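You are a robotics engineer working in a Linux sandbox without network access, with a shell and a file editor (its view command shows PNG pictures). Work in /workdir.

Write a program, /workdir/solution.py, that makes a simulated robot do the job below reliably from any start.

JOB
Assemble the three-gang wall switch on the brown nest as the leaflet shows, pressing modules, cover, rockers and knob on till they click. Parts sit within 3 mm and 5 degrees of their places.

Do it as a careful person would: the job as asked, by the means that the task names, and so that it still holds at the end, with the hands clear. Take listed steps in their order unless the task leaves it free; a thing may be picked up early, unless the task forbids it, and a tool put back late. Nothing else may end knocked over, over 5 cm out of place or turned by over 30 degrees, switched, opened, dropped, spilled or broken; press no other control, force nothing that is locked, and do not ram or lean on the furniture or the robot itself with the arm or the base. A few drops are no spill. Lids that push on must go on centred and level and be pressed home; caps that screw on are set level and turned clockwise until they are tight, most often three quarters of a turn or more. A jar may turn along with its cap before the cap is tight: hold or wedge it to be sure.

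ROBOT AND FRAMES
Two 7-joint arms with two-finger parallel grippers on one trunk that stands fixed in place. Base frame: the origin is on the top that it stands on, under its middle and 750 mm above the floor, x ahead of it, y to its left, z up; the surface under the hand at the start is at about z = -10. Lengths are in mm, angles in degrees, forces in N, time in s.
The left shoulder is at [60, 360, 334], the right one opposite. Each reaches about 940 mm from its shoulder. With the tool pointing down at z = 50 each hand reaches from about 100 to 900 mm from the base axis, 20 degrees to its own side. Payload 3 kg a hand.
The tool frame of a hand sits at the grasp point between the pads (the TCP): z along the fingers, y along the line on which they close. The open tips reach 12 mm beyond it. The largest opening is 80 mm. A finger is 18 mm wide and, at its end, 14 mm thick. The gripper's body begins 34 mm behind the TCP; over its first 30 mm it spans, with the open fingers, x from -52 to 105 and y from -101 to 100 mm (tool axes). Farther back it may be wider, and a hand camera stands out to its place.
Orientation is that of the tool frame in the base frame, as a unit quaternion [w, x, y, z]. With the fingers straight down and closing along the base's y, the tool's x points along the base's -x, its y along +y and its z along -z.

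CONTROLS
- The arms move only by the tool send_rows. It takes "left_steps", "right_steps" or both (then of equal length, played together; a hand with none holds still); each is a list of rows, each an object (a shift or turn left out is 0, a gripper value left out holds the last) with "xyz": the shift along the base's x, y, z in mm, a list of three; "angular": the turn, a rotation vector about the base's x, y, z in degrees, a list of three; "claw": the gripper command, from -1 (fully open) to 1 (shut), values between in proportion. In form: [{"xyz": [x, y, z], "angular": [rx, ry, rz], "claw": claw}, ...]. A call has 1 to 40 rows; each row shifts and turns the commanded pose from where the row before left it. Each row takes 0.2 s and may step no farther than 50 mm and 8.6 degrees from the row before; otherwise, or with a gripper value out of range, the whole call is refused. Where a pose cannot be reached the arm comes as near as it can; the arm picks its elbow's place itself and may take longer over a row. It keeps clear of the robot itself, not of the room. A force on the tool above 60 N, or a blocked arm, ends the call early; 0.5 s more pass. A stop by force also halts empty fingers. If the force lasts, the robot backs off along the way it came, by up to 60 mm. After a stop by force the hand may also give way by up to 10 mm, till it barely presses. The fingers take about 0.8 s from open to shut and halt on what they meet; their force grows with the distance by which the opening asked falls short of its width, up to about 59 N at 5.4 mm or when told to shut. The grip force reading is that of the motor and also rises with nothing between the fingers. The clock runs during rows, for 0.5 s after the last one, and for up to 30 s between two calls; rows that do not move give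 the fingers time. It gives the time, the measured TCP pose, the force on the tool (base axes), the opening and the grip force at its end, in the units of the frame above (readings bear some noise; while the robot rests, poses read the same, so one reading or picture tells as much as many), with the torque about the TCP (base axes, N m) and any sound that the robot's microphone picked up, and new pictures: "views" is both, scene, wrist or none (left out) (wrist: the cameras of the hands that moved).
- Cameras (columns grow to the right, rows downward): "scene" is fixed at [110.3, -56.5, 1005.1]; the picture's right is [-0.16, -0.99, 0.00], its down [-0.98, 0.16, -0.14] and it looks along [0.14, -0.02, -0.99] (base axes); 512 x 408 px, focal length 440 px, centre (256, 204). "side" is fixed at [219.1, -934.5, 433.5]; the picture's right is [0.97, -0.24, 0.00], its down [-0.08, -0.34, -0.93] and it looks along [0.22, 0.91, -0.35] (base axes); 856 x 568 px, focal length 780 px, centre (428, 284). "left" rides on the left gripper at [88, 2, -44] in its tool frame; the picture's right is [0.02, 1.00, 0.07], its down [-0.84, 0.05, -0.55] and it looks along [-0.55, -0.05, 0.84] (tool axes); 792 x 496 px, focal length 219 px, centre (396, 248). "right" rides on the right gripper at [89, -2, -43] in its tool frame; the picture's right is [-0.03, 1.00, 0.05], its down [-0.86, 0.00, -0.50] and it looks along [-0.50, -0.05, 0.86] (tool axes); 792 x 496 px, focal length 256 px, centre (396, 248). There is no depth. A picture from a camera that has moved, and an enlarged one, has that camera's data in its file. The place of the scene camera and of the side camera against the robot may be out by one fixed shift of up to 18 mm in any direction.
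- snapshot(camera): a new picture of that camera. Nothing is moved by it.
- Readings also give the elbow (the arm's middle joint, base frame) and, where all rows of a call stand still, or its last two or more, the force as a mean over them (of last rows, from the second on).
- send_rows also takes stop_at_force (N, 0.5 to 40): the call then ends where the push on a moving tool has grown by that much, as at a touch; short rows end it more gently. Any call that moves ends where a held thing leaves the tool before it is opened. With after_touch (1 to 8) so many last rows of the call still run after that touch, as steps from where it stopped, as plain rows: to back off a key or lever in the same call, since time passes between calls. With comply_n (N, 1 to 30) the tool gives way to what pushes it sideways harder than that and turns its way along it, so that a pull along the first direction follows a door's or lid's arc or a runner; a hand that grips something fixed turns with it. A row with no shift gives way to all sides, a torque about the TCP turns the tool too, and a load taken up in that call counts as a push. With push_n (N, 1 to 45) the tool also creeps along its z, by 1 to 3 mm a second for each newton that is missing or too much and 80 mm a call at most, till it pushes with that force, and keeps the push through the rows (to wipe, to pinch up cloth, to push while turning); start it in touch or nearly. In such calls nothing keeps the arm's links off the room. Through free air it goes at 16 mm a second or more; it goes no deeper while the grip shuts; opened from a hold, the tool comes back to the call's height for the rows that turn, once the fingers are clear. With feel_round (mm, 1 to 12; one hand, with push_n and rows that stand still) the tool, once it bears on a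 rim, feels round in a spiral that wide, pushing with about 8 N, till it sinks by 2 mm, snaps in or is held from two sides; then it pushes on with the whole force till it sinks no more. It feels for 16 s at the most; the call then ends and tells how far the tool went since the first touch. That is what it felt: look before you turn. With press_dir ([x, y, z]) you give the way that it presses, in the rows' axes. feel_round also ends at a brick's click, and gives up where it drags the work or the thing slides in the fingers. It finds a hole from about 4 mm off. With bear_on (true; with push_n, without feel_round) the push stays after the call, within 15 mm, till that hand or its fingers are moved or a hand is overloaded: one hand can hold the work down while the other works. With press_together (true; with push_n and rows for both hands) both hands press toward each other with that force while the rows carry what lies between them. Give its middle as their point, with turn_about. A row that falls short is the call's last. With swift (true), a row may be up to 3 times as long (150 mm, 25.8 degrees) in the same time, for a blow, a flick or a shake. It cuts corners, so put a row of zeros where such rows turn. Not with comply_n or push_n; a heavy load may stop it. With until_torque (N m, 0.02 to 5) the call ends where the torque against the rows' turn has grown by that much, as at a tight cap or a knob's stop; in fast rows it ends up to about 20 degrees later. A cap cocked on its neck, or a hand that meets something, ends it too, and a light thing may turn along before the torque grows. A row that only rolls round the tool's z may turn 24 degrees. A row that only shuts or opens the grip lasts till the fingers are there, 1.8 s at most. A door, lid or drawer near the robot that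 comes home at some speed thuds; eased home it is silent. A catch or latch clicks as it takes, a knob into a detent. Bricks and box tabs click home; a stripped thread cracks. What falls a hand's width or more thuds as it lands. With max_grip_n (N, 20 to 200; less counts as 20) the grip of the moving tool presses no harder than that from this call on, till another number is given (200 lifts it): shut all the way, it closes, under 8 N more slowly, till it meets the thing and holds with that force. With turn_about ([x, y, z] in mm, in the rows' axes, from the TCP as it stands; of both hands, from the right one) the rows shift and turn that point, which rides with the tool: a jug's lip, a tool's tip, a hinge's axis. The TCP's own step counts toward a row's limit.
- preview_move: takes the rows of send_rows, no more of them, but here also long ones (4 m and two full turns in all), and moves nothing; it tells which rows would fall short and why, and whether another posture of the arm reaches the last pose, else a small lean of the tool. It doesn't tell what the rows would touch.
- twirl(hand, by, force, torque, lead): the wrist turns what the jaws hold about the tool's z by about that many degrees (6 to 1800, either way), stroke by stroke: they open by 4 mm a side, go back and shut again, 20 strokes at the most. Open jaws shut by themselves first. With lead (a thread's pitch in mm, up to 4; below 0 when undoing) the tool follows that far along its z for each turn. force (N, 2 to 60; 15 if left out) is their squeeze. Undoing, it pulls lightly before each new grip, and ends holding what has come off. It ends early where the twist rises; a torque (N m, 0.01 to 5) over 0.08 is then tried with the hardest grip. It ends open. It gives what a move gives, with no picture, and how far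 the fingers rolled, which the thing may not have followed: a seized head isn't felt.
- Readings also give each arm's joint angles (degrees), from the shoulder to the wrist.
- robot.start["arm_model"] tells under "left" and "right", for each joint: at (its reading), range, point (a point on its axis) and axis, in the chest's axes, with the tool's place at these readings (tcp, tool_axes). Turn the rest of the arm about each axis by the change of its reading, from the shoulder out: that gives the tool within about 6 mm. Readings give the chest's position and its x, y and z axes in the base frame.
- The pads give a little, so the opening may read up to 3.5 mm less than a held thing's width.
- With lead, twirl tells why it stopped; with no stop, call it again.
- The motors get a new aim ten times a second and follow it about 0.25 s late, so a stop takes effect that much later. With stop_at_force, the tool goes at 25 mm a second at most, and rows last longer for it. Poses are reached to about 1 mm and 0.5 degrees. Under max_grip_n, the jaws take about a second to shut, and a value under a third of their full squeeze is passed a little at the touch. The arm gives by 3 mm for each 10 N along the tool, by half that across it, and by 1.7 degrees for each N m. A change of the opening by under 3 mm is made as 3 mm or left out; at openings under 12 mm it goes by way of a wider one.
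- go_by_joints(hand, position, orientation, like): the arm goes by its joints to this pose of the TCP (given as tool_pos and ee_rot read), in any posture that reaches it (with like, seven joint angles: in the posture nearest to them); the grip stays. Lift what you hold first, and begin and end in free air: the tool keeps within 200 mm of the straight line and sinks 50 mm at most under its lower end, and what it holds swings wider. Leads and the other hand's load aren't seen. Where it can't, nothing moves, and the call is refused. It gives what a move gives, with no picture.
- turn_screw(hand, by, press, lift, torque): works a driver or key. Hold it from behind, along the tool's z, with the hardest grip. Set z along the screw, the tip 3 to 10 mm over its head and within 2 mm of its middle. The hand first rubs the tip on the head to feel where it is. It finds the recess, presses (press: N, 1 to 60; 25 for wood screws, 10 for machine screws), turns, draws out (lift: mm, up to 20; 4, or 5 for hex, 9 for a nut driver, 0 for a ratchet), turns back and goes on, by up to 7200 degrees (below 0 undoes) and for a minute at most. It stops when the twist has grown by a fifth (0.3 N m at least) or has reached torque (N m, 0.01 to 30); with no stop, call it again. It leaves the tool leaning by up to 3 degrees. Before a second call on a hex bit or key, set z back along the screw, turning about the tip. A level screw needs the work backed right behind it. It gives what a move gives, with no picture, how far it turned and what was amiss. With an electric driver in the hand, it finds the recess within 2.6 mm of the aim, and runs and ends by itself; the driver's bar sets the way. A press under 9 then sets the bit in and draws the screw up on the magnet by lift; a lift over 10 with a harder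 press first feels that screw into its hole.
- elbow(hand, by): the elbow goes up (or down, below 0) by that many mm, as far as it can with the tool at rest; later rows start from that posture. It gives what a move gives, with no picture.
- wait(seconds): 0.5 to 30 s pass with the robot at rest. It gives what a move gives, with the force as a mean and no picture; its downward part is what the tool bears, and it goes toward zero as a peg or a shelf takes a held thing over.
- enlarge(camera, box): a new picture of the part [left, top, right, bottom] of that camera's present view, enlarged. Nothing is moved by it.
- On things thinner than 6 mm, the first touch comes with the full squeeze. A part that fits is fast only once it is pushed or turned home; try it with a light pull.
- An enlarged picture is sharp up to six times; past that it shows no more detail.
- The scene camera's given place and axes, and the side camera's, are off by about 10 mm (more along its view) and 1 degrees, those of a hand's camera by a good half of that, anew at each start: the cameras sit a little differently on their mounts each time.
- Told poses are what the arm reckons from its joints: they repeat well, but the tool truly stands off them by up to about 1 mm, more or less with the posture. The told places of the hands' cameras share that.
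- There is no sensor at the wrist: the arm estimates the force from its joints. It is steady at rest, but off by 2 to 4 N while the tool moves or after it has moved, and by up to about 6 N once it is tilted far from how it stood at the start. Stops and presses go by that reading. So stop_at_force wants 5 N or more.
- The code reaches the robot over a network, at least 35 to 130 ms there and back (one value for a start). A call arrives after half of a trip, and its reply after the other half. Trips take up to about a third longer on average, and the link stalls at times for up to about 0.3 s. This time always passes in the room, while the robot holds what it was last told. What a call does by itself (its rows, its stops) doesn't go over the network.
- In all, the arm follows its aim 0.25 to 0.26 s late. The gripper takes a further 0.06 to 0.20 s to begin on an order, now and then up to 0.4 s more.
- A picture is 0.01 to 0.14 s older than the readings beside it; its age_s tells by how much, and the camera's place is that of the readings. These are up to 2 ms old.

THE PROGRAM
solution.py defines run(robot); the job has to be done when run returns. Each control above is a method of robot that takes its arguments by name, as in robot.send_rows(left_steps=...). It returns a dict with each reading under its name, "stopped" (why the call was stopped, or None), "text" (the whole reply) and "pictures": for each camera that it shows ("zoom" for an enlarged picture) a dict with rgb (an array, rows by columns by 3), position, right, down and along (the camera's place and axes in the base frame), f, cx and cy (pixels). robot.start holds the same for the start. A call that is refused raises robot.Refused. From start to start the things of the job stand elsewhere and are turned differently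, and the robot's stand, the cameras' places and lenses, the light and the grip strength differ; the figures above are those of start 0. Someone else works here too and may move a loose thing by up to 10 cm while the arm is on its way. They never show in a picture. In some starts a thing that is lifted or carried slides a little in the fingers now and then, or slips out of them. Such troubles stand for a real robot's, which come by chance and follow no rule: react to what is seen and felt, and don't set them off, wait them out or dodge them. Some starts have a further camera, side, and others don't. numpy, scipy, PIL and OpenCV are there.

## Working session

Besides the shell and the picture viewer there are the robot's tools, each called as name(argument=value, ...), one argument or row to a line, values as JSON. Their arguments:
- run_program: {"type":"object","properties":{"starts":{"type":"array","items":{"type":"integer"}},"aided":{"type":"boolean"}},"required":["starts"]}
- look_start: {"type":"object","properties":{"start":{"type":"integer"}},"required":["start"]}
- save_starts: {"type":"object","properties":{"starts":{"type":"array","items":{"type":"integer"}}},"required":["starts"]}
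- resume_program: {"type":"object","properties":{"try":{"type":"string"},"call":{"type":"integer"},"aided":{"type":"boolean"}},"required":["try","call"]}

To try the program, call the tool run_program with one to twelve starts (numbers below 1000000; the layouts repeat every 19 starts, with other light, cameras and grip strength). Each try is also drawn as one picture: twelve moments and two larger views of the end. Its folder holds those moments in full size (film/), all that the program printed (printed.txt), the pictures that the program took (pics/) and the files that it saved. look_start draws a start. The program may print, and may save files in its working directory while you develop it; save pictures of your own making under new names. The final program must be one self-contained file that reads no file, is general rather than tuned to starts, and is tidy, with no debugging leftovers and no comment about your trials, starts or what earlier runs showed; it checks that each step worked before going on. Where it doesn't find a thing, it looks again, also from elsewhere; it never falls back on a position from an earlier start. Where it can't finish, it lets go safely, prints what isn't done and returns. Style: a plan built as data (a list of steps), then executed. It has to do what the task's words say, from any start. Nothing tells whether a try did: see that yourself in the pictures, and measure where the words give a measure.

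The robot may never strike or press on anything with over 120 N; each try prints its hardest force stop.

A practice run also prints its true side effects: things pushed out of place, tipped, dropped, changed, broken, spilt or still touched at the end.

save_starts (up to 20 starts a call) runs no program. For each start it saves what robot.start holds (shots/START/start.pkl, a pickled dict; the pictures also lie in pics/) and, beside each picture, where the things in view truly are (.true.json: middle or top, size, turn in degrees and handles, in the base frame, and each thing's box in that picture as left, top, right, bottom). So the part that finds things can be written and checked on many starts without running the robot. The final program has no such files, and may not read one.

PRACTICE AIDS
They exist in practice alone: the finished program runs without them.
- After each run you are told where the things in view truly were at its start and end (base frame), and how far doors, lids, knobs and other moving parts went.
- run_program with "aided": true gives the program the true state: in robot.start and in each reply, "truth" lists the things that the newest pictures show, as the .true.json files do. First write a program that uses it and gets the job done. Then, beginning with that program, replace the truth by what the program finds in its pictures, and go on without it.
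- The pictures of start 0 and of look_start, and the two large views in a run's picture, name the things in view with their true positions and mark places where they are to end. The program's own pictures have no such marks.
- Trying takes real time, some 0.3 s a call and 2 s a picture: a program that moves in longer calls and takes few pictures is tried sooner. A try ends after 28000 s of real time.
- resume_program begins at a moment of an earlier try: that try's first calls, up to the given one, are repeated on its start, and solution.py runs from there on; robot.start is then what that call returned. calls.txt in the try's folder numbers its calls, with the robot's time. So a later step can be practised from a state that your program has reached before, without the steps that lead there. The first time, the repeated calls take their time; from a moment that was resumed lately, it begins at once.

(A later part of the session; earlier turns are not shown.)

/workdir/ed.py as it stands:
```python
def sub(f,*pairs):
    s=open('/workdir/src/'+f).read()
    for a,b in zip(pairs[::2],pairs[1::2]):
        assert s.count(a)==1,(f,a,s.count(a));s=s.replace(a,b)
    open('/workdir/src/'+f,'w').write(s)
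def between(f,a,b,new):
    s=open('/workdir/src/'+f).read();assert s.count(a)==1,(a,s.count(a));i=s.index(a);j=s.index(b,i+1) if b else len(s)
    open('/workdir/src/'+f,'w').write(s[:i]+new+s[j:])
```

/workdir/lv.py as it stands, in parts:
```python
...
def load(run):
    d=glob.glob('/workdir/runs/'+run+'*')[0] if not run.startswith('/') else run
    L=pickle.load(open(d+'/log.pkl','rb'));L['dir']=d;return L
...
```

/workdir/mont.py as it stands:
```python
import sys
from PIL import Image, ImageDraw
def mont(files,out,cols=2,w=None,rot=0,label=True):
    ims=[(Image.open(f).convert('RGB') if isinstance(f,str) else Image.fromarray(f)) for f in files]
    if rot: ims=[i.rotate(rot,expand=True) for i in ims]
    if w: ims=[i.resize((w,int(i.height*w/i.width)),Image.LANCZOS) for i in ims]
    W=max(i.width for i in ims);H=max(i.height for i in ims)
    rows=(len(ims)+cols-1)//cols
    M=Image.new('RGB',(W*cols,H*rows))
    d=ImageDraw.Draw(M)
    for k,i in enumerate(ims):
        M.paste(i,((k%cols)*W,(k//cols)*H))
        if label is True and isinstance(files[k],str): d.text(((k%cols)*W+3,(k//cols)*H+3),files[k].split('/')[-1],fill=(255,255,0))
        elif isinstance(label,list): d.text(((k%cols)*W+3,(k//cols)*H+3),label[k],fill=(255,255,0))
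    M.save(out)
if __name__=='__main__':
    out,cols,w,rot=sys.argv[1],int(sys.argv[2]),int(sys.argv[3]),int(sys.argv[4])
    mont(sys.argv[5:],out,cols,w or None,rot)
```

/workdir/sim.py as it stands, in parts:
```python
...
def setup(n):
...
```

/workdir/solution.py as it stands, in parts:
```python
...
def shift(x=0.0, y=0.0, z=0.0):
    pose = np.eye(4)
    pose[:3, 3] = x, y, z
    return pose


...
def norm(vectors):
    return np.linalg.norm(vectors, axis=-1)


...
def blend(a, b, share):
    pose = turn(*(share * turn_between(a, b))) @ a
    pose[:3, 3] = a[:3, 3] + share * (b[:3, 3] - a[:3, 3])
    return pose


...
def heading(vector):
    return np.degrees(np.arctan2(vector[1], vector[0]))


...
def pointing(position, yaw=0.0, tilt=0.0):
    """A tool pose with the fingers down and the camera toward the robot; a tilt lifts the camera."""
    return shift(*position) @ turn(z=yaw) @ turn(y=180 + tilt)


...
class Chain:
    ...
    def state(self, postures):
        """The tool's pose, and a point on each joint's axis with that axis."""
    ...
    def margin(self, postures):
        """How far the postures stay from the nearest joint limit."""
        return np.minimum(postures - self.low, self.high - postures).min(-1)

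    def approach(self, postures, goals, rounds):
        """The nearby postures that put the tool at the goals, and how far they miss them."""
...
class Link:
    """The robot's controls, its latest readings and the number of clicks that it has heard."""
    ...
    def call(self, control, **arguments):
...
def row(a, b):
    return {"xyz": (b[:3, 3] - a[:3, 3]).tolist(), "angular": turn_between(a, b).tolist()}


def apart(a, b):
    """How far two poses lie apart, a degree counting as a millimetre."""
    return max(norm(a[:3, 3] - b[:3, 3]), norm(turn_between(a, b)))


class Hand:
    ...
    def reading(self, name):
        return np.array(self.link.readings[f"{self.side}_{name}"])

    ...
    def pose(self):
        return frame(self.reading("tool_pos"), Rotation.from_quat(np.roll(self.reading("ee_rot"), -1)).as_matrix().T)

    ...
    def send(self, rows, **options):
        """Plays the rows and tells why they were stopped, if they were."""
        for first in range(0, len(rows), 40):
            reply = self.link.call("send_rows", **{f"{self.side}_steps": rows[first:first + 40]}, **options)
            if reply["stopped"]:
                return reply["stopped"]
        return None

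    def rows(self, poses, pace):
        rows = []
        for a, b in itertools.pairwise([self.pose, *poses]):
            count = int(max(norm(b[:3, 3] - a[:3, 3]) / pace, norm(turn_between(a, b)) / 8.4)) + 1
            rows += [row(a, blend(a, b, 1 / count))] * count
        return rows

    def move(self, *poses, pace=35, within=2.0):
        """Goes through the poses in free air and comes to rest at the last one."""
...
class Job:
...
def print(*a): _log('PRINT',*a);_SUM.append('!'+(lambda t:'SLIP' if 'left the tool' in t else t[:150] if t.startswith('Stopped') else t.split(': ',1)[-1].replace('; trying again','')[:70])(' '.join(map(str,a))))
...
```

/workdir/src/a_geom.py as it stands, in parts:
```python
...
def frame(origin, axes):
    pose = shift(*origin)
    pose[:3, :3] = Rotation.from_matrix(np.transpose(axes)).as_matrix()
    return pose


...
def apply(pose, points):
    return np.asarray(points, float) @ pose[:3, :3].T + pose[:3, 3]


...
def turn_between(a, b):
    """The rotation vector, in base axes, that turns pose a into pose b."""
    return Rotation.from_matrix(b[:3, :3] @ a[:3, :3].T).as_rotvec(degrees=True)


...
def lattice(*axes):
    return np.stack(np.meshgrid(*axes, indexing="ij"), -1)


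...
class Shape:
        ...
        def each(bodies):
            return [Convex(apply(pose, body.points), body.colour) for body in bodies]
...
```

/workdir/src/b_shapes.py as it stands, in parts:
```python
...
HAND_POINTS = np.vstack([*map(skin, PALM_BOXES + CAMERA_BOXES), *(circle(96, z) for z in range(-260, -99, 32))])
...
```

run_program(
  starts=[1,3,4,5,6,7],
  aided=true,
)

```text
start 1: the program ran to its end; ended at 313 s after 229 calls; force stops 0; side effects: none; picture: runs/026_start1/film.png
truly, at the start (base frame, mm): grid frame middle [264.0, 208.0, 6.0], turned -87.0 degrees; light switch module middle [301.0, -232.0, 2.0], turned -170.0 degrees; dimmer module middle [531.0, -249.0, 2.0], turned 7.0 degrees; heater switch module middle [172.0, -296.0, 2.0], turned -30.0 degrees; cover frame middle [174.0, 33.0, -3.0], turned -50.0 degrees; white rocker middle [270.0, -68.0, -4.0], turned -19.0 degrees; red rocker middle [108.0, -131.0, -4.0], turned -78.0 degrees; dimmer knob middle [438.0, -195.0, -2.0], turned 125.0 degrees; boxed wall switch middle [691.0, -330.0, 90.0], turned -129.0 degrees; boxed wall switch middle [693.0, -331.0, 50.0], turned -132.0 degrees; switch leaflet middle [569.0, 30.0, 123.0], turned -89.0 degrees; boxed wall switch middle [695.0, -333.0, 11.0], turned -135.0 degrees; switch bench bin middle [605.0, 427.0, 22.0], turned -71.0 degrees
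truly, at the end (base frame, mm): grid frame middle [333.0, 42.0, 26.0], turned -87.0 degrees; light switch module middle [301.0, -232.0, 2.0], turned -170.0 degrees; dimmer module middle [333.0, 42.0, 29.0], turned -87.0 degrees; heater switch module middle [201.0, -75.0, 13.0], turned -89.0 degrees; cover frame middle [174.0, 33.0, -3.0], turned -50.0 degrees; white rocker middle [270.0, -68.0, -4.0], turned -19.0 degrees; red rocker middle [108.0, -131.0, -4.0], turned -78.0 degrees; dimmer knob middle [438.0, -195.0, -2.0], turned 125.0 degrees; switch leaflet middle [569.0, 30.0, 123.0], turned -89.0 degrees
ldh wkr table -8.1 size 0.935 grid:R dimm:R~ dimm:L snap16 heat:L~x3 !there is no way to carry it !no hand can take the heater module from where it liesx21 !Stopped because the heater module could not be fitted. Not fitted: cover frame, heater module, light module, red rocker, knob, white rocker. | 460 s

start 3: the program ran to its end; ended at 414 s after 339 calls; force stops 0; side effects: none; picture: runs/026_start3/film.png
truly, at the start (base frame, mm): grid frame middle [285.0, 180.0, 5.0], turned -89.0 degrees; light switch module middle [385.0, -210.0, 1.0], turned -162.0 degrees; dimmer module middle [267.0, -181.0, 1.0], turned 14.0 degrees; heater switch module middle [359.0, -117.0, 1.0], turned -12.0 degrees; cover frame middle [179.0, 111.0, -4.0], turned -116.0 degrees; white rocker middle [432.0, -143.0, -5.0], turned 162.0 degrees; red rocker middle [271.0, -374.0, -5.0], turned -48.0 degrees; dimmer knob middle [165.0, -208.0, -2.0], turned 32.0 degrees; boxed wall switch middle [676.0, -408.0, 93.0], turned -128.0 degrees; switch leaflet middle [644.0, 2.0, 123.0], turned -86.0 degrees; boxed wall switch middle [678.0, -410.0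, 52.0], turned -131.0 degrees; boxed wall switch middle [679.0, -411.0, 11.0], turned -134.0 degrees; switch bench bin middle [623.0, 368.0, 21.0], turned -79.0 degrees
truly, at the end (base frame, mm): grid frame middle [348.0, 10.0, 25.0], turned -89.0 degrees; light switch module middle [348.0, 32.0, 23.0], turned 91.0 degrees; dimmer module middle [348.0, 10.0, 28.0], turned -89.0 degrees; heater switch module middle [349.0, -11.0, 23.0], turned -89.0 degrees; cover frame middle [348.0, 10.0, 30.0], turned -89.0 degrees; white rocker middle [432.0, -143.0, -5.0], turned 162.0 degrees; red rocker middle [271.0, -374.0, -5.0], turned -48.0 degrees; dimmer knob middle [165.0, -208.0, -2.0], turned 32.0 degrees; switch leaflet middle [644.0, 2.0, 123.0], turned -86.0 degrees; switch bench bin middle [623.0, 368.0, 21.0], turned -79.0 degrees
ldh wkr table -9.0 size 0.921 grid:R dimm:L~ dimm:L snap37 heat:L~x2 heat:L snap39 ligh:L snap24 cove:L !the left hand finds no way outx3 !The cover frame sits in its place, but no click was heard. !the left hand finds no way outx24 !Stopped because the red rocker could not be fitted. Not fitted: red rocker, knob, white rocker. | 368 s

start 4: the program ran to its end; ended at 300 s after 211 calls; force stops 0; side effects: none; picture: runs/026_start4/film.png
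truly, at the start (base frame, mm): grid frame middle [267.0, 53.0, 14.0], turned -85.0 degrees; light switch module middle [86.0, -87.0, 10.0], turned -115.0 degrees; dimmer module middle [365.0, -9.0, 10.0], turned 1.0 degrees; heater switch module middle [379.0, -259.0, 10.0], turned 87.0 degrees; cover frame middle [387.0, 90.0, 4.0], turned 50.0 degrees; white rocker middle [434.0, -110.0, 4.0], turned -143.0 degrees; red rocker middle [178.0, -157.0, 4.0], turned 137.0 degrees; dimmer knob middle [299.0, -391.0, 6.0], turned 168.0 degrees; switch leaflet middle [629.0, -59.0, 132.0], turned -90.0 degrees; switch bench bin middle [561.0, 278.0, 29.0], turned -140.0 degrees; boxed wall switch middle [701.0, -418.0, 90.0], turned -140.0 degrees; boxed wall switch middle [702.0, -420.0, 54.0], turned -143.0 degrees; boxed wall switch middle [703.0, -422.0, 17.0], turned -146.0 degrees
truly, at the end (base frame, mm): grid frame middle [343.0, -110.0, 35.0], turned -85.0 degrees; light switch module middle [237.0, -74.0, 10.0], turned -90.0 degrees; dimmer module middle [343.0, -110.0, 38.0], turned -85.0 degrees; heater switch module middle [345.0, -133.0, 33.0], turned -85.0 degrees; cover frame middle [387.0, 90.0, 4.0], turned 50.0 degrees; white rocker middle [434.0, -110.0, 4.0], turned -143.0 degrees; red rocker middle [238.0, -208.0, 4.0], turned 119.0 degrees; dimmer knob middle [299.0, -391.0, 6.0], turned 168.0 degrees; switch leaflet middle [629.0, -59.0, 132.0], turned -90.0 degrees
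ldh wkr table -1.2 size 0.976 grid:R dimm:R snap22 heat:R snap11 ligh:R~ !the right hand finds no way outx23 !Stopped because the light module could not be fitted. Not fitted: cover frame, light module, red rocker, knob, white rocker. | 339 s

start 5: the program crashed; ended at 84 s after 73 calls; force stops 0; side effects: none; picture: runs/026_start5/film.png
truly, at the start (base frame, mm): grid frame middle [282.0, 128.0, 14.0], turned -90.0 degrees; light switch module middle [359.0, -324.0, 9.0], turned -70.0 degrees; dimmer module middle [280.0, -135.0, 10.0], turned -158.0 degrees; heater switch module middle [233.0, -88.0, 9.0], turned -67.0 degrees; cover frame middle [469.0, 213.0, 4.0], turned 101.0 degrees; white rocker middle [464.0, -257.0, 3.0], turned 154.0 degrees; red rocker middle [449.0, -333.0, 3.0], turned 133.0 degrees; dimmer knob middle [494.0, -111.0, 6.0], turned -156.0 degrees; switch leaflet middle [628.0, -110.0, 137.0], turned -91.0 degrees; boxed wall switch middle [664.0, -467.0, 97.0], turned -72.0 degrees; switch bench bin middle [626.0, 302.0, 29.0], turned -65.0 degrees; boxed wall switch middle [666.0, -467.0, 58.0], turned -75.0 degrees; boxed wall switch middle [668.0, -466.0, 19.0], turned -78.0 degrees
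truly, at the end (base frame, mm): grid frame middle [282.0, 128.0, 14.0], turned -90.0 degrees; light switch module middle [359.0, -324.0, 9.0], turned -70.0 degrees; dimmer module middle [280.0, -135.0, 10.0], turned -158.0 degrees; heater switch module middle [233.0, -88.0, 9.0], turned -67.0 degrees; cover frame middle [469.0, 213.0, 4.0], turned 101.0 degrees; white rocker middle [464.0, -257.0, 3.0], turned 154.0 degrees; red rocker middle [449.0, -333.0, 3.0], turned 133.0 degrees; dimmer knob middle [494.0, -111.0, 6.0], turned -156.0 degrees; switch bench bin middle [626.0, 302.0, 29.0], turned -65.0 degrees; switch leaflet middle [628.0, -110.0, 137.0], turned -91.0 degrees
ldh wkr table -1.3 size 0.952 | 78 s
Traceback (most recent call last):
  File "solution.py", line 1926, in run
    try: _run(robot)
         ~~~~^^^^^^^
  File "solution.py", line 1869, in run
    job.carry_out(step)
    ~~~~~~~~~~~~~^^^^^^
  File "solution.py", line 1887, in g
    r=f(*a,**k);after(r,*a,**k);return r
  File "solution.py", line 1682, in carry_out
    self.bring(part, step)
    ~~~~~~~~~~^^^^^^^^^^^^
  File "solution.py", line 1689, in bring
    move = self.reach_for(part, self.seat(step))
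  File "solution.py", line 1705, in reach_for
    move, way = self.planner.next_move(part, seat)
                ~~~~~~~~~~~~~~~~~~~~~~^^^^^^^^^^^^
  File "solution.py", line 1887, in g
    r=f(*a,**k);after(r,*a,**k);return r
  File "solution.py", line 1306, in next_move
    for move in self.candidates(part, seat, others):
                ~~~~~~~~~~~~~~~^^^^^^^^^^^^^^^^^^^^
  File "solution.py", line 1294, in candidates
    detours = self.detours(part, relief)
  File "solution.py", line 1272, in detours
    for rest in part.alike(turn(x=x, y=y))[::part.folds // 2]:
                ~~~~~~~~~~~~~~~~~~~~~~~~~~^^^^^^^^^^^^^^^^^^^
ValueError: slice step cannot be zero

start 6: the program ran to its end; ended at 328 s after 251 calls; force stops 0; side effects: none; picture: runs/026_start6/film.png
truly, at the start (base frame, mm): grid frame middle [207.0, 181.0, 5.0], turned -84.0 degrees; light switch module middle [180.0, -111.0, 1.0], turned -88.0 degrees; dimmer module middle [394.0, -204.0, 1.0], turned -23.0 degrees; heater switch module middle [249.0, -358.0, 1.0], turned 154.0 degrees; cover frame middle [356.0, 150.0, -4.0], turned -169.0 degrees; white rocker middle [307.0, -266.0, -5.0], turned 148.0 degrees; red rocker middle [79.0, -187.0, -5.0], turned 9.0 degrees; dimmer knob middle [172.0, 18.0, -3.0], turned -74.0 degrees; boxed wall switch middle [602.0, -418.0, 85.0], turned -112.0 degrees; switch leaflet middle [557.0, -55.0, 125.0], turned -93.0 degrees; boxed wall switch middle [604.0, -419.0, 47.0], turned -115.0 degrees; switch bench bin middle [606.0, 342.0, 20.0], turned -100.0 degrees; boxed wall switch middle [606.0, -420.0, 9.0], turned -118.0 degrees
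truly, at the end (base frame, mm): grid frame middle [275.0, 4.0, 26.0], turned -90.0 degrees; light switch module middle [180.0, -111.0, 1.0], turned -88.0 degrees; dimmer module middle [394.0, -204.0, 1.0], turned -23.0 degrees; heater switch module middle [249.0, -358.0, 1.0], turned 154.0 degrees; cover frame middle [356.0, 150.0, -4.0], turned -169.0 degrees; white rocker middle [275.0, 5.0, 33.0], turned 90.0 degrees; red rocker middle [79.0, -187.0, -5.0], turned 9.0 degrees; dimmer knob middle [172.0, 18.0, -3.0], turned -74.0 degrees
ldh wkr table -10.2 size 0.990 grid:R !it is not where it wasx3 dimm:R NOCLICKx2 !no hand can take the dimmer module from where it liesx18 !Stopped because the dimmer module could not be fitted. Not fitted: cover frame, dimmer module, heater module, light module, red rocker, knob, white ro | 278 s

start 7: the program ran to its end; ended at 773 s after 610 calls; force stops 1, the hardest at 60 N; side effects: none; picture: runs/026_start7/film.png
truly, at the start (base frame, mm): grid frame middle [284.0, 61.0, 13.0], turned -96.0 degrees; light switch module middle [420.0, -28.0, 9.0], turned 10.0 degrees; dimmer module middle [331.0, -298.0, 9.0], turned -157.0 degrees; heater switch module middle [220.0, -386.0, 9.0], turned -112.0 degrees; cover frame middle [416.0, 76.0, 4.0], turned -65.0 degrees; white rocker middle [238.0, -259.0, 3.0], turned -86.0 degrees; red rocker middle [296.0, -445.0, 3.0], turned 115.0 degrees; dimmer knob middle [151.0, -204.0, 5.0], turned 14.0 degrees; boxed wall switch middle [564.0, -558.0, 91.0], turned -145.0 degrees; boxed wall switch middle [565.0, -560.0, 54.0], turned -148.0 degrees; switch leaflet middle [615.0, -137.0, 140.0], turned -94.0 degrees; boxed wall switch middle [566.0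, -561.0, 17.0], turned -151.0 degrees
truly, at the end (base frame, mm): grid frame middle [325.0, -115.0, 34.0], turned -96.0 degrees; light switch module middle [328.0, -93.0, 32.0], turned -96.0 degrees; dimmer module middle [326.0, -115.0, 37.0], turned 84.0 degrees; heater switch module middle [323.0, -137.0, 32.0], turned 84.0 degrees; cover frame middle [325.0, -115.0, 38.0], turned -96.0 degrees; white rocker middle [328.0, -93.0, 45.0], turned -96.0 degrees; red rocker middle [323.0, -137.0, 45.0], turned 84.0 degrees; dimmer knob middle [326.0, -115.0, 53.0], turned 30.0 degrees; boxed wall switch middle [564.0, -558.0, 91.0], turned -145.0 degrees
ldh wkr table -1.4 size 0.960 grid:R dimm:R snap16 heat:R~ heat:R snap13 ligh:R~ ligh:L~ !SLIP ligh:L~ !the left hand finds no way outx3 ligh:R snap14 cove:R snap34 red :R snap30 whit:R snap23 knob:R !the right hand finds no way out snap0 knob:R !the work on the nest does not look as it should | 626 s
```

```bash
cd /workdir && f(){ grep -E "MOVE|preview|PRINT|STOP|q \[" runs/$1/debug.txt | sed -E 's/ +/ /g; s/F \[[^]]*\]//; s/ module//' | awk '{k=$0; sub(/^ *[0-9]+ /,"",k); if(!(k in s)){s[k]=1; print}}' | tail -$2 | cut -c1-${3:-250}; echo; }; f 026_start1 16; f 026_start3 9; f 026_start4 12; f 026_start5 6
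```

```text
 158 preview left hand would fall short: row 14, 15 (row 14: the arm would meet the other arm; short by 20.0 mm and 2.0 degrees; no clear posture reaches the last pose from here; it does with the tool turned by [15.0, 26.0, 0.0] degrees about the bas
 158 preview left hand would fall short: row 15, 16, 17 (row 15: the arm would meet the other arm; short by 5.0 mm and 0.0 degrees; no clear posture reaches the last pose from here; it does with the tool turned by [15.0, 26.0, 0.0] degrees about the 
 158 preview left hand would fall short: row 17, 18 (row 17: the arm would meet the other arm; short by 20.0 mm and 1.0 degrees; no clear posture reaches the last pose from here; it does with the tool turned by [15.0, 26.0, 0.0] degrees about the bas
 161 MOVE heater left DETOUR cost 12.3 w25 take [ 178.1 -284.5 8.9] yaw-120 tilt-27 put [201.6 -78.8 27.5] yaw-45 tilt63 15
 162 send l 16 t216 [177.5, -283.9, 46.7]  w 13.0 q [ 22 66 54 108 -62 24 -11] 
 169 send l 20 t227 [200.8, -78.7, 40.3]  w 24.5 q [ 27 62 43 95 -11 95 32] 
 179 MOVE heater left DETOUR cost 8.6 w18 take [189.2 -82. 22.8] yaw-135 tilt-0 put [197. -85. 22.8] yaw-90 tilt0 18
 180 send l 19 t241 [189.6, -83.3, 61.3]  w 30.6 q [ 5 41 61 138 -66 39 -16] 
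 188 MOVE heater left DETOUR cost 8.6 w18 take [191.3 -78.6 23.9] yaw-135 tilt-0 put [185.9 -75. 22.8] yaw-180 tilt8 3
 193 send l 10 t256 [186.8, -75.2, 35.5]  w 20.2 q [ 10 43 57 138 -80 42 -49] 
 203 MOVE heater left DETOUR cost 8.6 w18 take [187.7 -75. 22.8] yaw0 tilt-0 put [189.9 -67.9 22.8] yaw-45 tilt-0 26
 206 send l 27 t272 [189.0, -75.1, 61.2]  w 26.3 q [ 26 25 40 142 -42 24 104] 
 213 MOVE heater left DETOUR cost 5.8 w18 take [188.6 -75. 26.6] yaw0 tilt-27 put [207.6 -75. 18.1] yaw-0 tilt52 7
 218 PRINT heater: there is no way to carry it; trying again
 230 PRINT heater: no hand can take the heater module from where it lies; trying again
 460 PRINT Stopped because the heater could not be fitted. Not fitted: cover frame, heater module, light module, red rocker, knob, white rocker.

 309 send l 9 t382 [207.8, 95.8, 53.0]  w 9.8 q [ -24 40 77 170 60 -19 -130] 
 311 MOVE cover frame left seat cost 2.3 w17 take [207.7 99.1 11.3] yaw64 tilt24 put [378.4 14.1 44.6] yaw-269 tilt24 26
 314 send l 27 t389 [207.6, 98.7, 48.2]  w 22.8 q [ -9 30 60 151 144 -5 -35] 
 319 send l 14 t396 [378.0, 13.9, 66.4]  w 16.0 q [ -2 39 50 123 142 -17 -17] 
 328 send l 15 {'stop_at_force': 14} t407 [380.3, 10.4, 52.7]  w 16.0 q [ 1 41 48 122 140 -16 -15] 
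 332 PRINT cover frame: the left hand finds no way out; trying again
 337 PRINT The cover frame sits in its place, but no click was heard.
 338 PRINT red rocker: the left hand finds no way out; trying again
 368 PRINT Stopped because the red rocker could not be fitted. Not fitted: red rocker, knob, white rocker.

 91 send r 27 t113 [359.7, -9.8, 60.3]  w 28.8 q [110 33 -43 146 52 2 20] 
 100 send r 22 t124 [343.5, -123.7, 74.0]  w 46.2 q [ 67 27 -48 157 106 84 10] 
 128 send r 28 t154 [342.6, -110.7, 91.6]  w 52.2 q [ 93 6 -48 160 14 17 -63] 
 144 MOVE heater right seat cost 2.4 w47 take [ 377.1 -268. 14.5] yaw87 tilt-21 put [ 345.4 -136.4 41.6] yaw-85 tilt66 8
 145 send r 9 t179 [376.3, -268.5, 53.4]  w 14.1 q [ 63 12 -44 160 86 27 -150] 
 155 send r 29 t193 [346.9, -136.4, 81.9]  w 45.9 q [ 66 25 -50 157 102 83 10] 
 180 send r 28 t219 [346.5, -134.2, 90.0]  w 51.9 q [ 97 5 -55 162 15 16 -68] 
 196 MOVE light right DETOUR cost 10.9 w26 take [ 98.3 -93. 14.7] yaw-25 tilt12 put [250.4 -75.2 14.7] yaw0 tilt12 32
 200 send r 33 t248 [99.0, -92.1, 53.3]  w 10.2 q [ 39 18 23 152 -150 -10 -123] 
 206 send r 10 t257 [250.5, -75.1, 27.9]  w 25.5 q [ 47 33 -3 129 -152 -27 -162] 
 212 PRINT light: the right hand finds no way out; trying again
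 339 PRINT Stopped because the light could not be fitted. Not fitted: cover frame, light module, red rocker, knob, white rocker.

 32 send r 13 t47 [369.9, -36.0, 168.5]  w 30.0 q [ 23 6 19 136 14 54 33] 
 35 send r 13 t50 [397.2, -192.3, 365.4]  w 30.0 q [ 13 -13 7 126 11 96 18] 
 60 send r 19 t66 [337.1, 132.8, 155.3]  w 30.0 q [ 33 28 23 109 16 64 46] 
 68 send r 21 t74 [414.0, -317.3, 156.4]  w 30.0 q [ 4 2 2 142 3 65 4] 
 72 send r 19 t79 [398.0, 68.3, 365.8]  w 30.0 q [24 12 22 98 17 92 44] 
 76 send r 11 t83 [337.3, 134.1, 170.2]  w 30.0 q [ 32 26 24 110 16 64 47] 
```

```bash
cd /workdir && cat > exp7.py <<'EOF'

np.set_printoptions(precision=0,suppress=True,linewidth=200)
def run(robot):
    job=Job(robot);h=job.arms.right;L=job.link;ch=h.chain
    print(ch.low,ch.high)
    for hand in job.arms.hands: hand.move(shift(-30, 0, 390 - hand.pose[2, 3]) @ hand.pose, within=5)
    job.arms.left.move(pointing(job.arms.left.shoulder + [340, 0, 46]),job.arms.left.parking,within=5)
    R=np.random.default_rng(1);n=0
    import time
    while n<22:
        T=pointing((R.uniform(150,420),R.uniform(-500,100),R.uniform(330,400)),R.uniform(-180,180),R.uniform(-30,65))
        seed=ch.seeds[R.integers(len(ch.seeds))].astype(float);seed[0]=heading(T[:3,3]-h.shoulder);seed[2]=R.uniform(-40,40);seed[0]-=seed[2]
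        q,m=ch.approach(seed[None],T[None],30)
        if m[0]>.5 or ch.margin(q)[0]<5: continue
        n+=1;q0=h.reading('joint angles');t0=L.readings['clock'];w0=time.time()
        P=ch.state(np.linspace(q0,q[0],40))[0][:,:3,3];d=P[-1]-P[0];s=np.clip((P-P[0])@d/(d@d),0,1);dev=norm(P-P[0]-s[:,None]*d).max();sink=min(P[0,2],P[-1,2])-P[:,2].min()
        try:
            r=L.call('go_by_joints',hand='right',position=T[:3,3].tolist(),orientation=np.roll(Rotation.from_matrix(T[:3,:3]).as_quat(),1).tolist(),like=q[0].tolist())
            q1=h.reading('joint angles')
            print('like',q[0],'d',q1-q[0],'max%.0f'%abs(q1-q0).max(),'t%.1f'%(r['clock']-t0),'w%.1f'%(time.time()-w0),'dev%.0f sink%.0f'%(dev,sink),'err%.1f'%apart(T,h.pose),r['stopped'] or '',end=' ')
            if n==1: print(r['text'][:300])
            h.send(h.rows([shift(z=-40)@T,T],10));print('drift',h.reading('joint angles')-q1)
        except Trouble as e: print('like',q[0],'dev%.0f sink%.0f'%(dev,sink),str(e)[:200])
EOF
cat src/*.py exp7.py > solution.py
```

```text
(no output)
```

run_program(
  starts=[0],
  aided=true,
)

```text
start 0: the program ran to its end; ended at 134 s after 47 calls; force stops 0; side effects: none; picture: runs/027_start0/film.png
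truly, at the start (base frame, mm): grid frame middle [268.0, 83.0, 5.0], turned -84.0 degrees; light switch module middle [226.0, -328.0, 0.0], turned 81.0 degrees; dimmer module middle [471.0, -25.0, 1.0], turned -121.0 degrees; heater switch module middle [538.0, -270.0, 0.0], turned 139.0 degrees; cover frame middle [167.0, -153.0, -5.0], turned 119.0 degrees; white rocker middle [490.0, -249.0, -5.0], turned -18.0 degrees; red rocker middle [437.0, -72.0, -5.0], turned -44.0 degrees; dimmer knob middle [159.0, -267.0, -3.0], turned 29.0 degrees; boxed wall switch middle [651.0, -420.0, 88.0], turned -54.0 degrees; switch leaflet middle [629.0, 34.0, 125.0], turned -82.0 degrees; boxed wall switch middle [653.0, -419.0, 49.0], turned -57.0 degrees; boxed wall switch middle [654.0, -418.0, 10.0], turned -60.0 degrees; switch bench bin middle [625.0, 350.0, 20.0], turned -83.0 degrees
truly, at the end (base frame, mm): grid frame middle [268.0, 83.0, 5.0], turned -84.0 degrees; light switch module middle [226.0, -328.0, 0.0], turned 81.0 degrees; dimmer module middle [471.0, -25.0, 1.0], turned -121.0 degrees; heater switch module middle [538.0, -270.0, 0.0], turned 139.0 degrees; cover frame middle [167.0, -153.0, -5.0], turned 119.0 degrees; white rocker middle [490.0, -249.0, -5.0], turned -18.0 degrees; red rocker middle [437.0, -72.0, -5.0], turned -44.0 degrees; dimmer knob middle [159.0, -267.0, -3.0], turned 29.0 degrees; switch leaflet middle [629.0, 34.0, 125.0], turned -82.0 degrees
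55.  -1.  94. -51.] d [ 2.  1. -1. -0. -1. -0.  1.] max48 t2.2 w0.8 dev37 sink0 err0.4  drift [ 0. -0. -0.  0. -0.  0. -0.]
like [ 54. -34.  18. 148.  11.  64. 109.] d [-2. -0.  2. -0.  1.  0. -1.] max158 t4.5 w1.8 dev56 sink3 err0.4  drift [-0. -0.  0.  0.  1.  0. -1.]
like [ 36. -22.  -3. 140.  42.  94.  49.] d [-1.  0.  1. -0.  0.  0. -0.] max59 t2.2 w0.9 dev15 sink3 err0.4  drift [-0. -0.  0.  0. -0.  0.  0.]
like [ 35. -33.  28. 139. -16. 104. -43.] d [ 0.  0. -0. -0. -0.  0.  0.] max92 t3.0 w1.1 dev41 sink19 err0.9  drift [ 0. -0. -0.  0. -0.  0. -0.]
like [   6.  -29.    2.  144.   18.   74. -124.] d [ 3. -0. -2.  0. -1. -1.  1.] max80 t2.7 w1.0 dev26 sink0 err0.3  drift [-1.  0.  1. -0.  0.  1.  0.]
like [ 40. -19. -31. 140.  34.  98.  43.] d [-3.  1.  3. -0.  1.  1. -1.] max165 t4.6 w1.9 dev7 sink7 err0.6  drift [-1. -0.  1.  0.  0.  0.  0.]
like [ 45. -10.  -3. 125.  -2.  71.  -8.] d [ 2.  0. -2. -0. -0.  0.  0.] max50 t1.9 w0.9 dev27 sink20 err0.5  drift [-1. -0.  0.  0.  0. -0. -0.]
like [ 61. -20. -13. 129. -20.  93. -32.] d [-3.  0.  2.  0.  1. -1. -1.] max25 t1.3 w0.6 dev6 sink0 err0.4  drift [-1.  0.  1. -0.  0.  0. -0.]
like [ -3. -48.  -6. 158. -27.  80. -62.] d [ 0. -0. -0. -0. -0.  0. -0.] max60 t2.5 w1.0 dev49 sink0 err0.7  drift [ 0.  0.  0. -0.  0.  0.  0.]
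like [  9. -51. -29. 161.  16.  50. 106.] d [-0.  0.  0. -0.  1.  0. -1.] max167 t4.7 w1.9 dev25 sink10 err0.3  drift [-3.  1.  3. -0.  3.  1. -3.]
like [ 95.   3. -32. 117. -48.  96. -51.] d [-14.  -0.  14.  -0.  -0.   0.   0.] max153 t4.3 w1.8 dev54 sink40 err0.5  drift [-1.  0.  1.  0. -0.  0.  0.]
like [-31. -73.   8. 165.   3.  86.  57.] d [ 0.  0. -0. -0.  0.  0.  0.] max111 t3.9 w1.6 dev91 sink0 err0.4  drift [ 0. -0.  0.  0. -0. -0. -0.]
like [ 40. -68.  34. 165.  26.  54.  12.] d [-0. -0.  0. -0.  0.  0. -1.] max71 t2.7 w1.2 dev91 sink0 err0.3  drift [-1. -0.  0. -0.  0.  0.  0.]
like [  54.  -77.  -15.  169.  -12.   97. -158.] d [-0.  0.  0. -0.  0. -0. -0.] max170 t4.7 w1.8 dev17 sink0 err0.5  drift [ 16.  -6. -11.  -1.  -9.   5.  14.]
like [103. -29. -27. 149. -71.  63. -70.] d [-4.  1.  4.  0.  1. -2. -0.] max73 t2.5 w1.0 dev69 sink0 err1.1  drift [-2. -0.  1.  0.  0. -1. -1.]
like [-38. -71.  -5. 167.  23.  80. -84.] d [ 1. -0. -1.  0. -0. -0.  1.] max134 t4.6 w2.0 dev107 sink4 err0.2  drift [ 0.  0. -0. -0. -0.  0. -0.]
like [ 82. -18. -28. 133.  -6.  49. -12.] d [ 0. -0. -0. -0.  0.  0. -0.] max119 t4.1 w1.7 dev109 sink0 err0.6  drift [-1.  0.  1.  0.  0. -0.  0.]
```

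```bash
cd /workdir && head -12 runs/027_start0/printed.txt | cut -c1-300; python3 - <<'EOF'
from sim import *
job=setup(0);ch=job.arms.right.chain
q=np.array([[0,0,0,90,0,90,0.]]);T,P,A=ch.state(q);print(T[0],P[0],A[0],sep='\n')
EOF
grep -h "preview" runs/02[3-6]*/debug.txt | grep -oE "the arm would [a-z' ]+|out of reach|joint[a-z ]+" | sort | uniq -c; grep -h -m1 "preview" runs/026_start1/debug.txt; sed -n 1,75p src/a_geom.py | tail -62
```

```text
[-164.  -99. -164.    6. -164.  -33. -209.] [164.  99. 164. 174. 164. 179. 119.]
like [  28.  -13.   32.  129.    8.   62. -106.] d [ 2.  0. -2. -0. -0.  0.  0.] max104 t3.2 w1.3 dev73 sink0 err0.5  clock: 11.4
left_tool_pos: [249.5, 621.2, 380.7]
left_ee_rot: [-0.002, -0.382, 0.924, -0.001]
left_ft_force: [-0.5, -0.7, 1.0]
left_torque: [0.11, -0.13, -0.14]
left_width: 80.0
left_finger_force: 0.0
left_joint angles: [4.8, -63.1, -42.6, 147.0, -37.1, 88.9, 28.1]
left_elbow: [-189.1, 437.0, 531.0]
drift [ 0.  0. -0. -0.  0.  0.  0.]
like [ 68. -41. -13. 153. -20.  86. -27.] d [-2.  0.  2.  0.  1. -1. -1.] max77 t2.6 w1.1 dev18 sink0 err0.4  drift [-1. -0.  1.  0.  0.  0. -0.]
[[  -1.     -0.      0.    614.79]
 [  -0.      1.      0.   -359.86]
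 [  -0.      0.     -1.    525.55]
 [   0.      0.      0.      1.  ]]
[[  60.2  -359.9   334.  ]
 [  60.2  -359.9   334.  ]
 [  60.2  -359.86  650.01]
 [ 142.71 -359.89  650.05]
 [ 526.7  -359.83  732.49]
 [ 526.7  -359.83  732.49]
 [ 614.75 -359.82  625.55]]
[[ 0.  0.  1.]
 [-0.  1.  0.]
 [ 0. -0.  1.]
 [-0.  1.  0.]
 [ 1.  0.  0.]
 [-0.  1.  0.]
 [ 0.  0. -1.]]
      4 joint 
      4 the arm would meet the other arm
     20 the arm would meet the robot's body
 156   preview left hand would fall short: row 14 (row 14: the arm would meet the robot's body; short by 8.0 mm and 1.0 degrees; no clear posture reaches the last pose from here; it does with the tool turned by [7.0, 13.0, -3.0] degrees about the base axes)
from scipy.spatial.transform import Rotation

# ----------------------------------------------------------------------------------------------
# Poses and solids
# ----------------------------------------------------------------------------------------------


def shift(x=0.0, y=0.0, z=0.0):
    pose = np.eye(4)
    pose[:3, 3] = x, y, z
    return pose


def turn(x=0.0, y=0.0, z=0.0):
    """The pose that turns by this rotation vector."""
    pose = np.eye(4)
    pose[:3, :3] = cv2.Rodrigues(np.radians([x, y, z]))[0]
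    return pose


def grow(factor):
    return np.diag([factor, factor, factor, 1.0])


def frame(origin, axes):
    pose = shift(*origin)
    pose[:3, :3] = Rotation.from_matrix(np.transpose(axes)).as_matrix()
    return pose


inv = np.linalg.inv


def apply(pose, points):
    return np.asarray(points, float) @ pose[:3, :3].T + pose[:3, 3]


def apply_each(poses, points):
    return points @ poses[:, :3, :3].transpose(0, 2, 1) + poses[:, None, :3, 3]


def norm(vectors):
    return np.linalg.norm(vectors, axis=-1)


def turn_between(a, b):
    """The rotation vector, in base axes, that turns pose a into pose b."""
    return Rotation.from_matrix(b[:3, :3] @ a[:3, :3].T).as_rotvec(degrees=True)


def blend(a, b, share):
    pose = turn(*(share * turn_between(a, b))) @ a
    pose[:3, 3] = a[:3, 3] + share * (b[:3, 3] - a[:3, 3])
    return pose


def nudge(pose, by):
    """The pose shifted by by[:3], turned in place by by[3:6] and grown by by[6] percent."""
    moved = turn(*by[3:6]) @ pose @ grow(1 + by[6] / 100)
    moved[:3, 3] = pose[:3, 3] + by[:3]
    return moved
```

View /workdir/runs/026_start1/film.png

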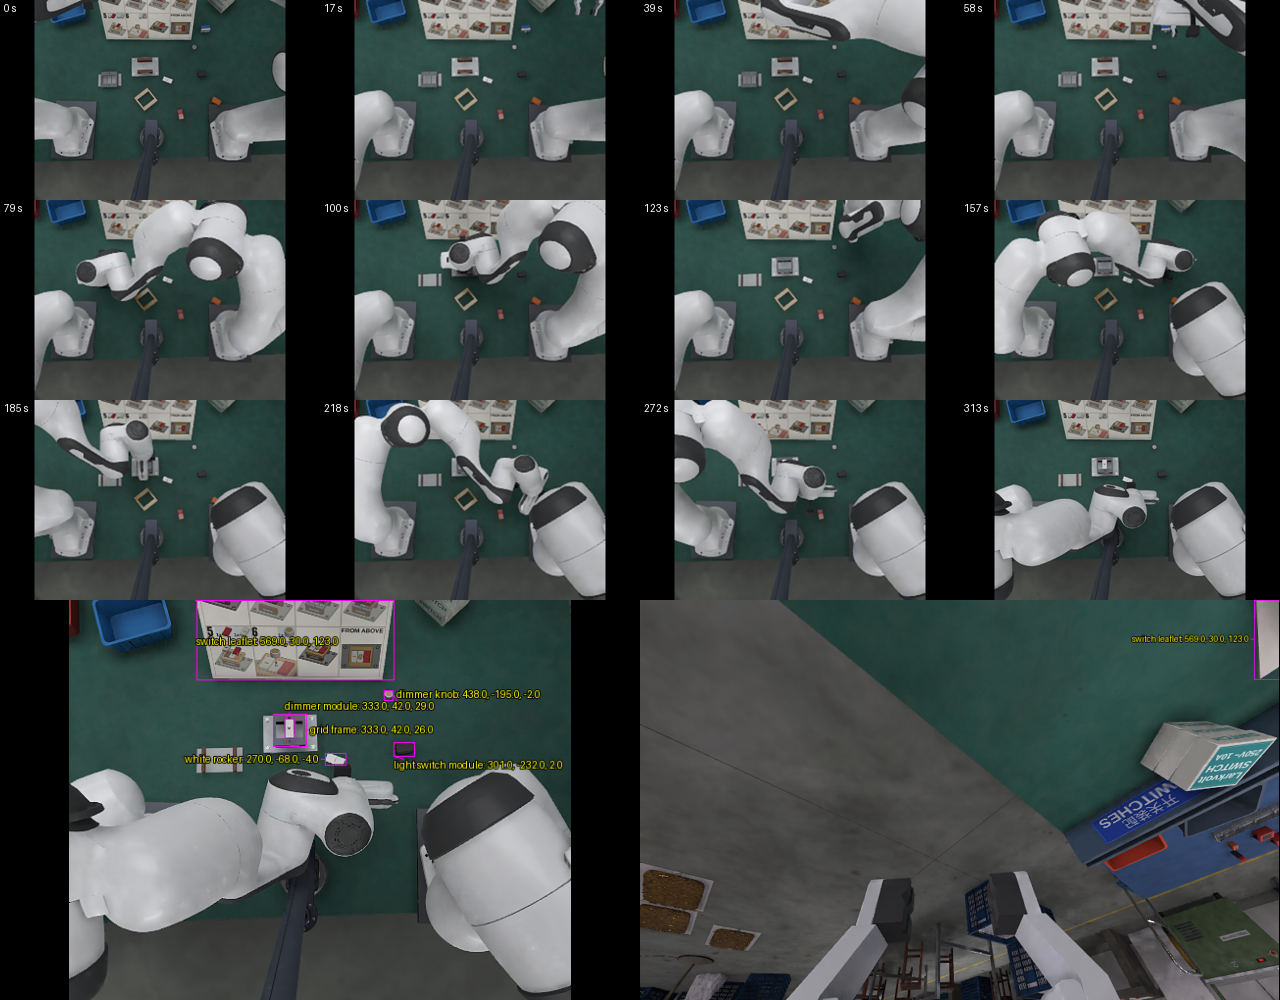

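```bash
cd /workdir && cp -r src src_v1 && cat > src/e_chain.py <<'EOF'
# ----------------------------------------------------------------------------------------------
# The arms' joints
# ----------------------------------------------------------------------------------------------

ARM_RADIUS = 58


def dot(a, b):
    return (a * b).sum(-1, keepdims=True)


def angle_about(axis, a, b):
    return np.arctan2(dot(axis, np.cross(a, b)), dot(a, b))


class Chain:
    """The kinematics of one arm. All methods work on many postures (rows of seven angles) at once."""

    def __init__(self, model, chest):
        self.at = np.array(model["at"])
        self.low, self.high = np.array(model["range"]).T
        self.points, self.axes = apply(chest, model["point"]), np.array(model["axis"]) @ chest[:3, :3].T
        self.axes /= norm(self.axes)[:, None]
        self.tool = chest @ frame(model["tcp"], model["tool_axes"])
        self.skews = np.cross(np.eye(3), self.axes[:, None])

    def state(self, postures):
        """The tool's pose, and a point on each joint's axis with that axis."""
        angles = np.radians(postures - self.at)[..., None, None]
        links = np.zeros((len(postures), 7, 4, 4)) + np.eye(4)
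        links[..., :3, :3] += np.sin(angles) * self.skews + (1 - np.cos(angles)) * (self.skews @ self.skews)
        links[..., :3, 3] = self.points - (links[..., :3, :3] @ self.points[..., None])[..., 0]
        for joint in range(1, 7):
            links[:, joint] = links[:, joint - 1] @ links[:, joint]
        points, axes = ((links[..., :3, :3] @ each[..., None])[..., 0] for each in (self.points, self.axes))
        return links[:, 6] @ self.tool, points + links[..., :3, 3], axes

    def bulk(self, postures):
        """The tool's pose, the middles of balls that fill the arm from elbow to wrist, and the elbow's axis."""
        tools, points, axes = self.state(postures)
        elbow, wrist = points[:, 3], points[:, 4]
        balls = [*np.linspace(elbow, wrist, 6), *(elbow + side * axes[:, 3] for side in (-55, 55)),
                 *(wrist + side * axes[:, 5] for side in (-60, 60))]
        return tools, np.stack(balls, 1), axes[:, 3]

    def margins(self, postures):
        """How far each joint stays from its limits."""
        return np.minimum(postures - self.low, self.high - postures)

    def follow(self, posture, goal):
        """The posture near the given one that puts the tool at a nearby goal, or None."""
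        for _ in range(8):
            (tool,), (points,), (axes,) = self.state(posture[None])
            error = np.concatenate([goal[:3, 3] - tool[:3, 3], 200 * np.radians(turn_between(tool, goal))])
            if norm(error) < 0.5:
                return posture
            rates = np.hstack([np.cross(axes, tool[:3, 3] - points), 200 * axes])
            used = rates * np.clip(self.margins(posture) / 6, 0.02, 1)[:, None]
            change = used @ np.linalg.solve(rates.T @ used + 16 * np.eye(6), error)
            posture = np.clip(posture + np.degrees(change), self.low, self.high)
        return None

    def solve(self, goals):
        """Postures, one for each step of the last joint and each bend of the wrist, that put the tool at the goals.

        Returns them with the indices of their goals.
        """
        (tool,), (points,), _ = self.state(np.array([[0, 0, 0, 90, 0, 90, 0]]))
        upper, fore, last = np.diff([*points[1::2], tool[:3, 3]], axis=0) @ [1j, 0, 1]
        choices = lattice(np.radians(np.arange(self.low[6] + 3, self.high[6], 7)), [-1, 1]).reshape(-1, 2)
        roll, branch = choices[:, :1], choices[:, 1:]
        x, y, z, tcp = (goals[:, None, :3, column] for column in range(4))
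        outward = np.sin(roll) * y - np.cos(roll) * x
        reach = tcp - last.imag * outward + last.real * z - points[1]
        with np.errstate(invalid="ignore"):
            fold = np.arccos((dot(reach, reach) - abs(upper) ** 2 - abs(fore) ** 2) / (2 * abs(upper * fore)))
            elbow = fold + np.angle(1j * upper / fore)
            ahead = (upper * np.exp(-1j * elbow) - 1j * fore).real
            seen = dot(reach, outward) - 1j * dot(reach, z)
            bend = np.angle(seen * np.exp(1j * branch * np.arccos(ahead / abs(seen))))
        forearm = np.cos(bend) * outward - np.sin(bend) * z
        hinge = np.cross(reach, forearm)
        hinge /= norm(hinge)[..., None]
        arm = np.cos(elbow) * forearm - np.sin(elbow) * np.cross(hinge, forearm)
        _, left, up = np.eye(3)
        pivot = np.cross(up, arm) * np.sign(dot(hinge, np.cross(up, arm)))
        pivot /= norm(pivot)[..., None] + 1e-12
        postures = np.degrees(np.concatenate(np.broadcast_arrays(
            angle_about(up, left, pivot), angle_about(pivot, up, arm), angle_about(arm, pivot, hinge), elbow,
            angle_about(forearm, hinge, np.cross(outward, z)), bend + np.pi / 2, roll), -1))
        possible = self.margins(postures).min(-1) > 2
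        return postures[possible], np.nonzero(possible)[0]


EOF
cat > t1.py <<'EOF'
from dev import *
for n in range(19):
  st=pickle.load(open(f'/workdir/shots/{n}/start.pkl','rb'))
  for side in ('left','right'):
    ch=Chain(st['arm_model'][side],frame(st['chest position'],st['chest axes']))
    R=np.random.default_rng(0)
    G=np.array([pointing((R.uniform(100,500),R.uniform(-500,300),R.uniform(0,300)),R.uniform(-180,180),R.uniform(-40,70)) for _ in range(500)])
    t=time.time();q,i=ch.solve(G);t1=time.time();T=ch.bulk(q)[0];t2=time.time()
    if n<2 or np.abs(T-G[i])[:,:3,3].max()>2: print(n,len(q),len(set(i)),np.abs(T-G[i])[:,:3,3].max(),np.abs(T-G[i])[:,:3,:3].max(),t1-t,t2-t1)
print(len(HAND_POINTS))
EOF
python3 t1.py
```

```text
0 5851 401 1666.6134067863109 1.9999387950156478 0.02759408950805664 0.009781360626220703
0 6763 436 0.20399768314956646 0.00034834796520860634 0.023328781127929688 0.011377573013305664
1 5857 401 1666.4380316695288 1.9999401693276977 0.02448439598083496 0.010092496871948242
1 6765 437 0.16200640015875933 0.00031302176615621846 0.0234987735748291 0.011482954025268555
2 5861 401 1666.3320684937366 1.999939090691416 0.023643970489501953 0.009964227676391602
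3 5854 401 1666.3583781853154 1.999938282045305 0.023683786392211914 0.009826898574829102
4 5860 401 1666.350110890633 1.9999406526841068 0.02324700355529785 0.009919166564941406
5 5855 401 1666.5585048544606 1.9999393749278718 0.023453950881958008 0.009794473648071289
6 5857 401 1666.4171620738375 1.9999393551536726 0.02454519271850586 0.010454416275024414
7 5853 401 1666.6424044203 1.9999431969520294 0.022856950759887695 0.009392499923706055
8 5853 401 1666.6493877014843 1.999936594823634 0.027514934539794922 0.012684106826782227
9 5863 401 1666.3825093463129 1.9999360961244388 0.02297687530517578 0.009449481964111328
10 5864 401 1666.3934129926986 1.9999374062274475 0.02413201332092285 0.01060938835144043
11 5863 401 1666.3084564846292 1.9999375886704769 0.02456808090209961 0.011755704879760742
12 5860 401 1666.4386148722538 1.9999398197972467 0.023496627807617188 0.01006007194519043
13 5866 401 1666.347814109746 1.999937760923563 0.024398088455200195 0.009893417358398438
14 5860 401 1666.3688349439947 1.999940483080108 0.023829221725463867 0.01150965690612793
15 5863 401 1666.5395633288363 1.9999381792769282 0.024039030075073242 0.010783672332763672
16 5854 401 1666.408283397651 1.9999400556571412 0.022947311401367188 0.009674310684204102
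17 5857 401 1666.3439117062007 1.9999399737765384 0.024021148681640625 0.011698007583618164
18 5853 401 1666.5663363934577 1.9999390567674467 0.022728919982910156 0.00952291488647461
578
```

```bash
cd /workdir && cat > t2.py <<'EOF'
from dev import *
st=pickle.load(open(f'/workdir/shots/0/start.pkl','rb'))
ch=Chain(st['arm_model']['left'],frame(st['chest position'],st['chest axes']))
q=np.array([[0,0,0,90,0,90,0.]]);T,P,A=ch.state(q);print(ch.low,ch.high,T[0],P[0],A[0],sep='\n')
EOF
python3 t2.py
```

```text
[-164.  -99. -164.    6. -164.  -33. -209.]
[164.  99. 164. 174. 164. 179. 119.]
[[ -1.    -0.     0.   614.64]
 [ -0.     1.     0.   360.06]
 [ -0.     0.    -1.   525.52]
 [  0.     0.     0.     1.  ]]
[[ 60.2  360.1  334.  ]
 [ 60.2  360.1  334.  ]
 [ 60.15 360.09 649.99]
 [142.72 360.06 650.01]
 [526.62 360.12 732.54]
 [526.62 360.12 732.54]
 [614.65 360.13 625.52]]
[[ 0.  0. -1.]
 [-0.  1. -0.]
 [ 0.  0. -1.]
 [ 0.  1.  0.]
 [-1. -0. -0.]
 [ 0.  1.  0.]
 [-0. -0.  1.]]
```

```bash
cd /workdir && cat > e1.py <<'EOF'
from ed import *
sub('e_chain.py','''        (tool,), (points,), _ = self.state(np.array([[0, 0, 0, 90, 0, 90, 0]]))
''','''        (tool,), (points,), (axes,) = self.state(np.array([[0, 0, 0, 90, 0, 90, 0]]))
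        senses = np.sign(axes.sum(1)) * [1, 1, 1, 1, 1, 1, -1]
''','roll, branch = choices[:, :1], choices[:, 1:]','roll, branch = senses[6] * choices[:, :1], choices[:, 1:]',
'postures = np.degrees(np.concatenate','postures = senses * np.degrees(np.concatenate','self.high[6], 7)','self.high[6], 5)')
EOF
python3 e1.py; python3 t1.py
cat > exp8.py <<'EOF'

import pickle,re
def run(robot):
    L=Link(robot);H=[Hand(L,s) for s in ('left','right')];R=np.random.default_rng(1);out=[]
    def goj(h,T):
        q,i=h.chain.solve(T[None])
        if not len(q): return None
        _,b,n=h.chain.bulk(q);c=4*n[:,2]**2+(np.clip(1-h.chain.margins(q)/20,0,1)**2).sum(1)*4+(q[:,4]/120)**2
        q=q[c.argmin()]
        try: L.call('go_by_joints',hand=h.side,position=T[:3,3].tolist(),orientation=np.roll(Rotation.from_matrix(T[:3,:3]).as_quat(),1).tolist(),like=q.tolist())
        except Trouble as e: print(str(e)[:250]);return None
        return q
    for h in H: h.move(shift(-30, 0, 390 - h.pose[2, 3]) @ h.pose, within=5);goj(h,h.parking);print(h.reading('joint angles'))
    for h in H:
        s=np.sign(h.shoulder[1]);o=H[s>0 and 1 or 0]
        goj(h,pointing((400,s*300,380)))
        for name,c,at in (('own',h.shoulder[:2],(380,s*250)),('post',np.zeros(2),(330,s*80)),('other',o.shoulder[:2],(330,-s*200))):
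          for yaw0 in (-120,-60,0,60,120):
            if goj(h,pointing((*at,330),yaw0-s*60)) is None: continue
            for k in range(7):
                a=np.radians(R.uniform(-70,70) if name=='post' else R.uniform(-30,80)*-np.sign(c[1]));u=np.array([np.cos(a),np.sin(a)])
                yaw=yaw0-s*60+R.uniform(-30,30);tilt=R.uniform(-27,48)
                A=pointing((*(c+u*290),20),yaw,tilt)
                P=[blend(h.pose,A,x) for x in (.25,.5,.75)]+[pointing((*(c+u*d),20),yaw,tilt) for d in np.linspace(290,74,37)]
                rows=[row(a,b) for a,b in itertools.pairwise([h.pose,*P])]
                t=L.call('preview_move',**{h.side+'_steps':rows})['text']
                out.append(dict(side=h.side,name=name,q=h.reading('joint angles'),P=P,text=t))
          goj(h,pointing((*at,380),-s*30))
        goj(h,pointing((400,s*300,380)));goj(h,h.parking)
    pickle.dump(out,open('prev.pkl','wb'))
EOF
cat src/[a-f]*.py exp8.py > solution.py
```

```text
0 8138 401 0.27333240078252174 0.0002527397207740534 0.036611318588256836 0.01401972770690918
0 9403 438 0.20399768314956646 0.000345980019701958 0.03280472755432129 0.016732454299926758
1 8136 401 0.24234581297531577 0.00027614213636811824 0.035332679748535156 0.013575315475463867
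1 9405 438 0.1630858836601874 0.00030174148111323726 0.03594493865966797 0.019962549209594727
578
```

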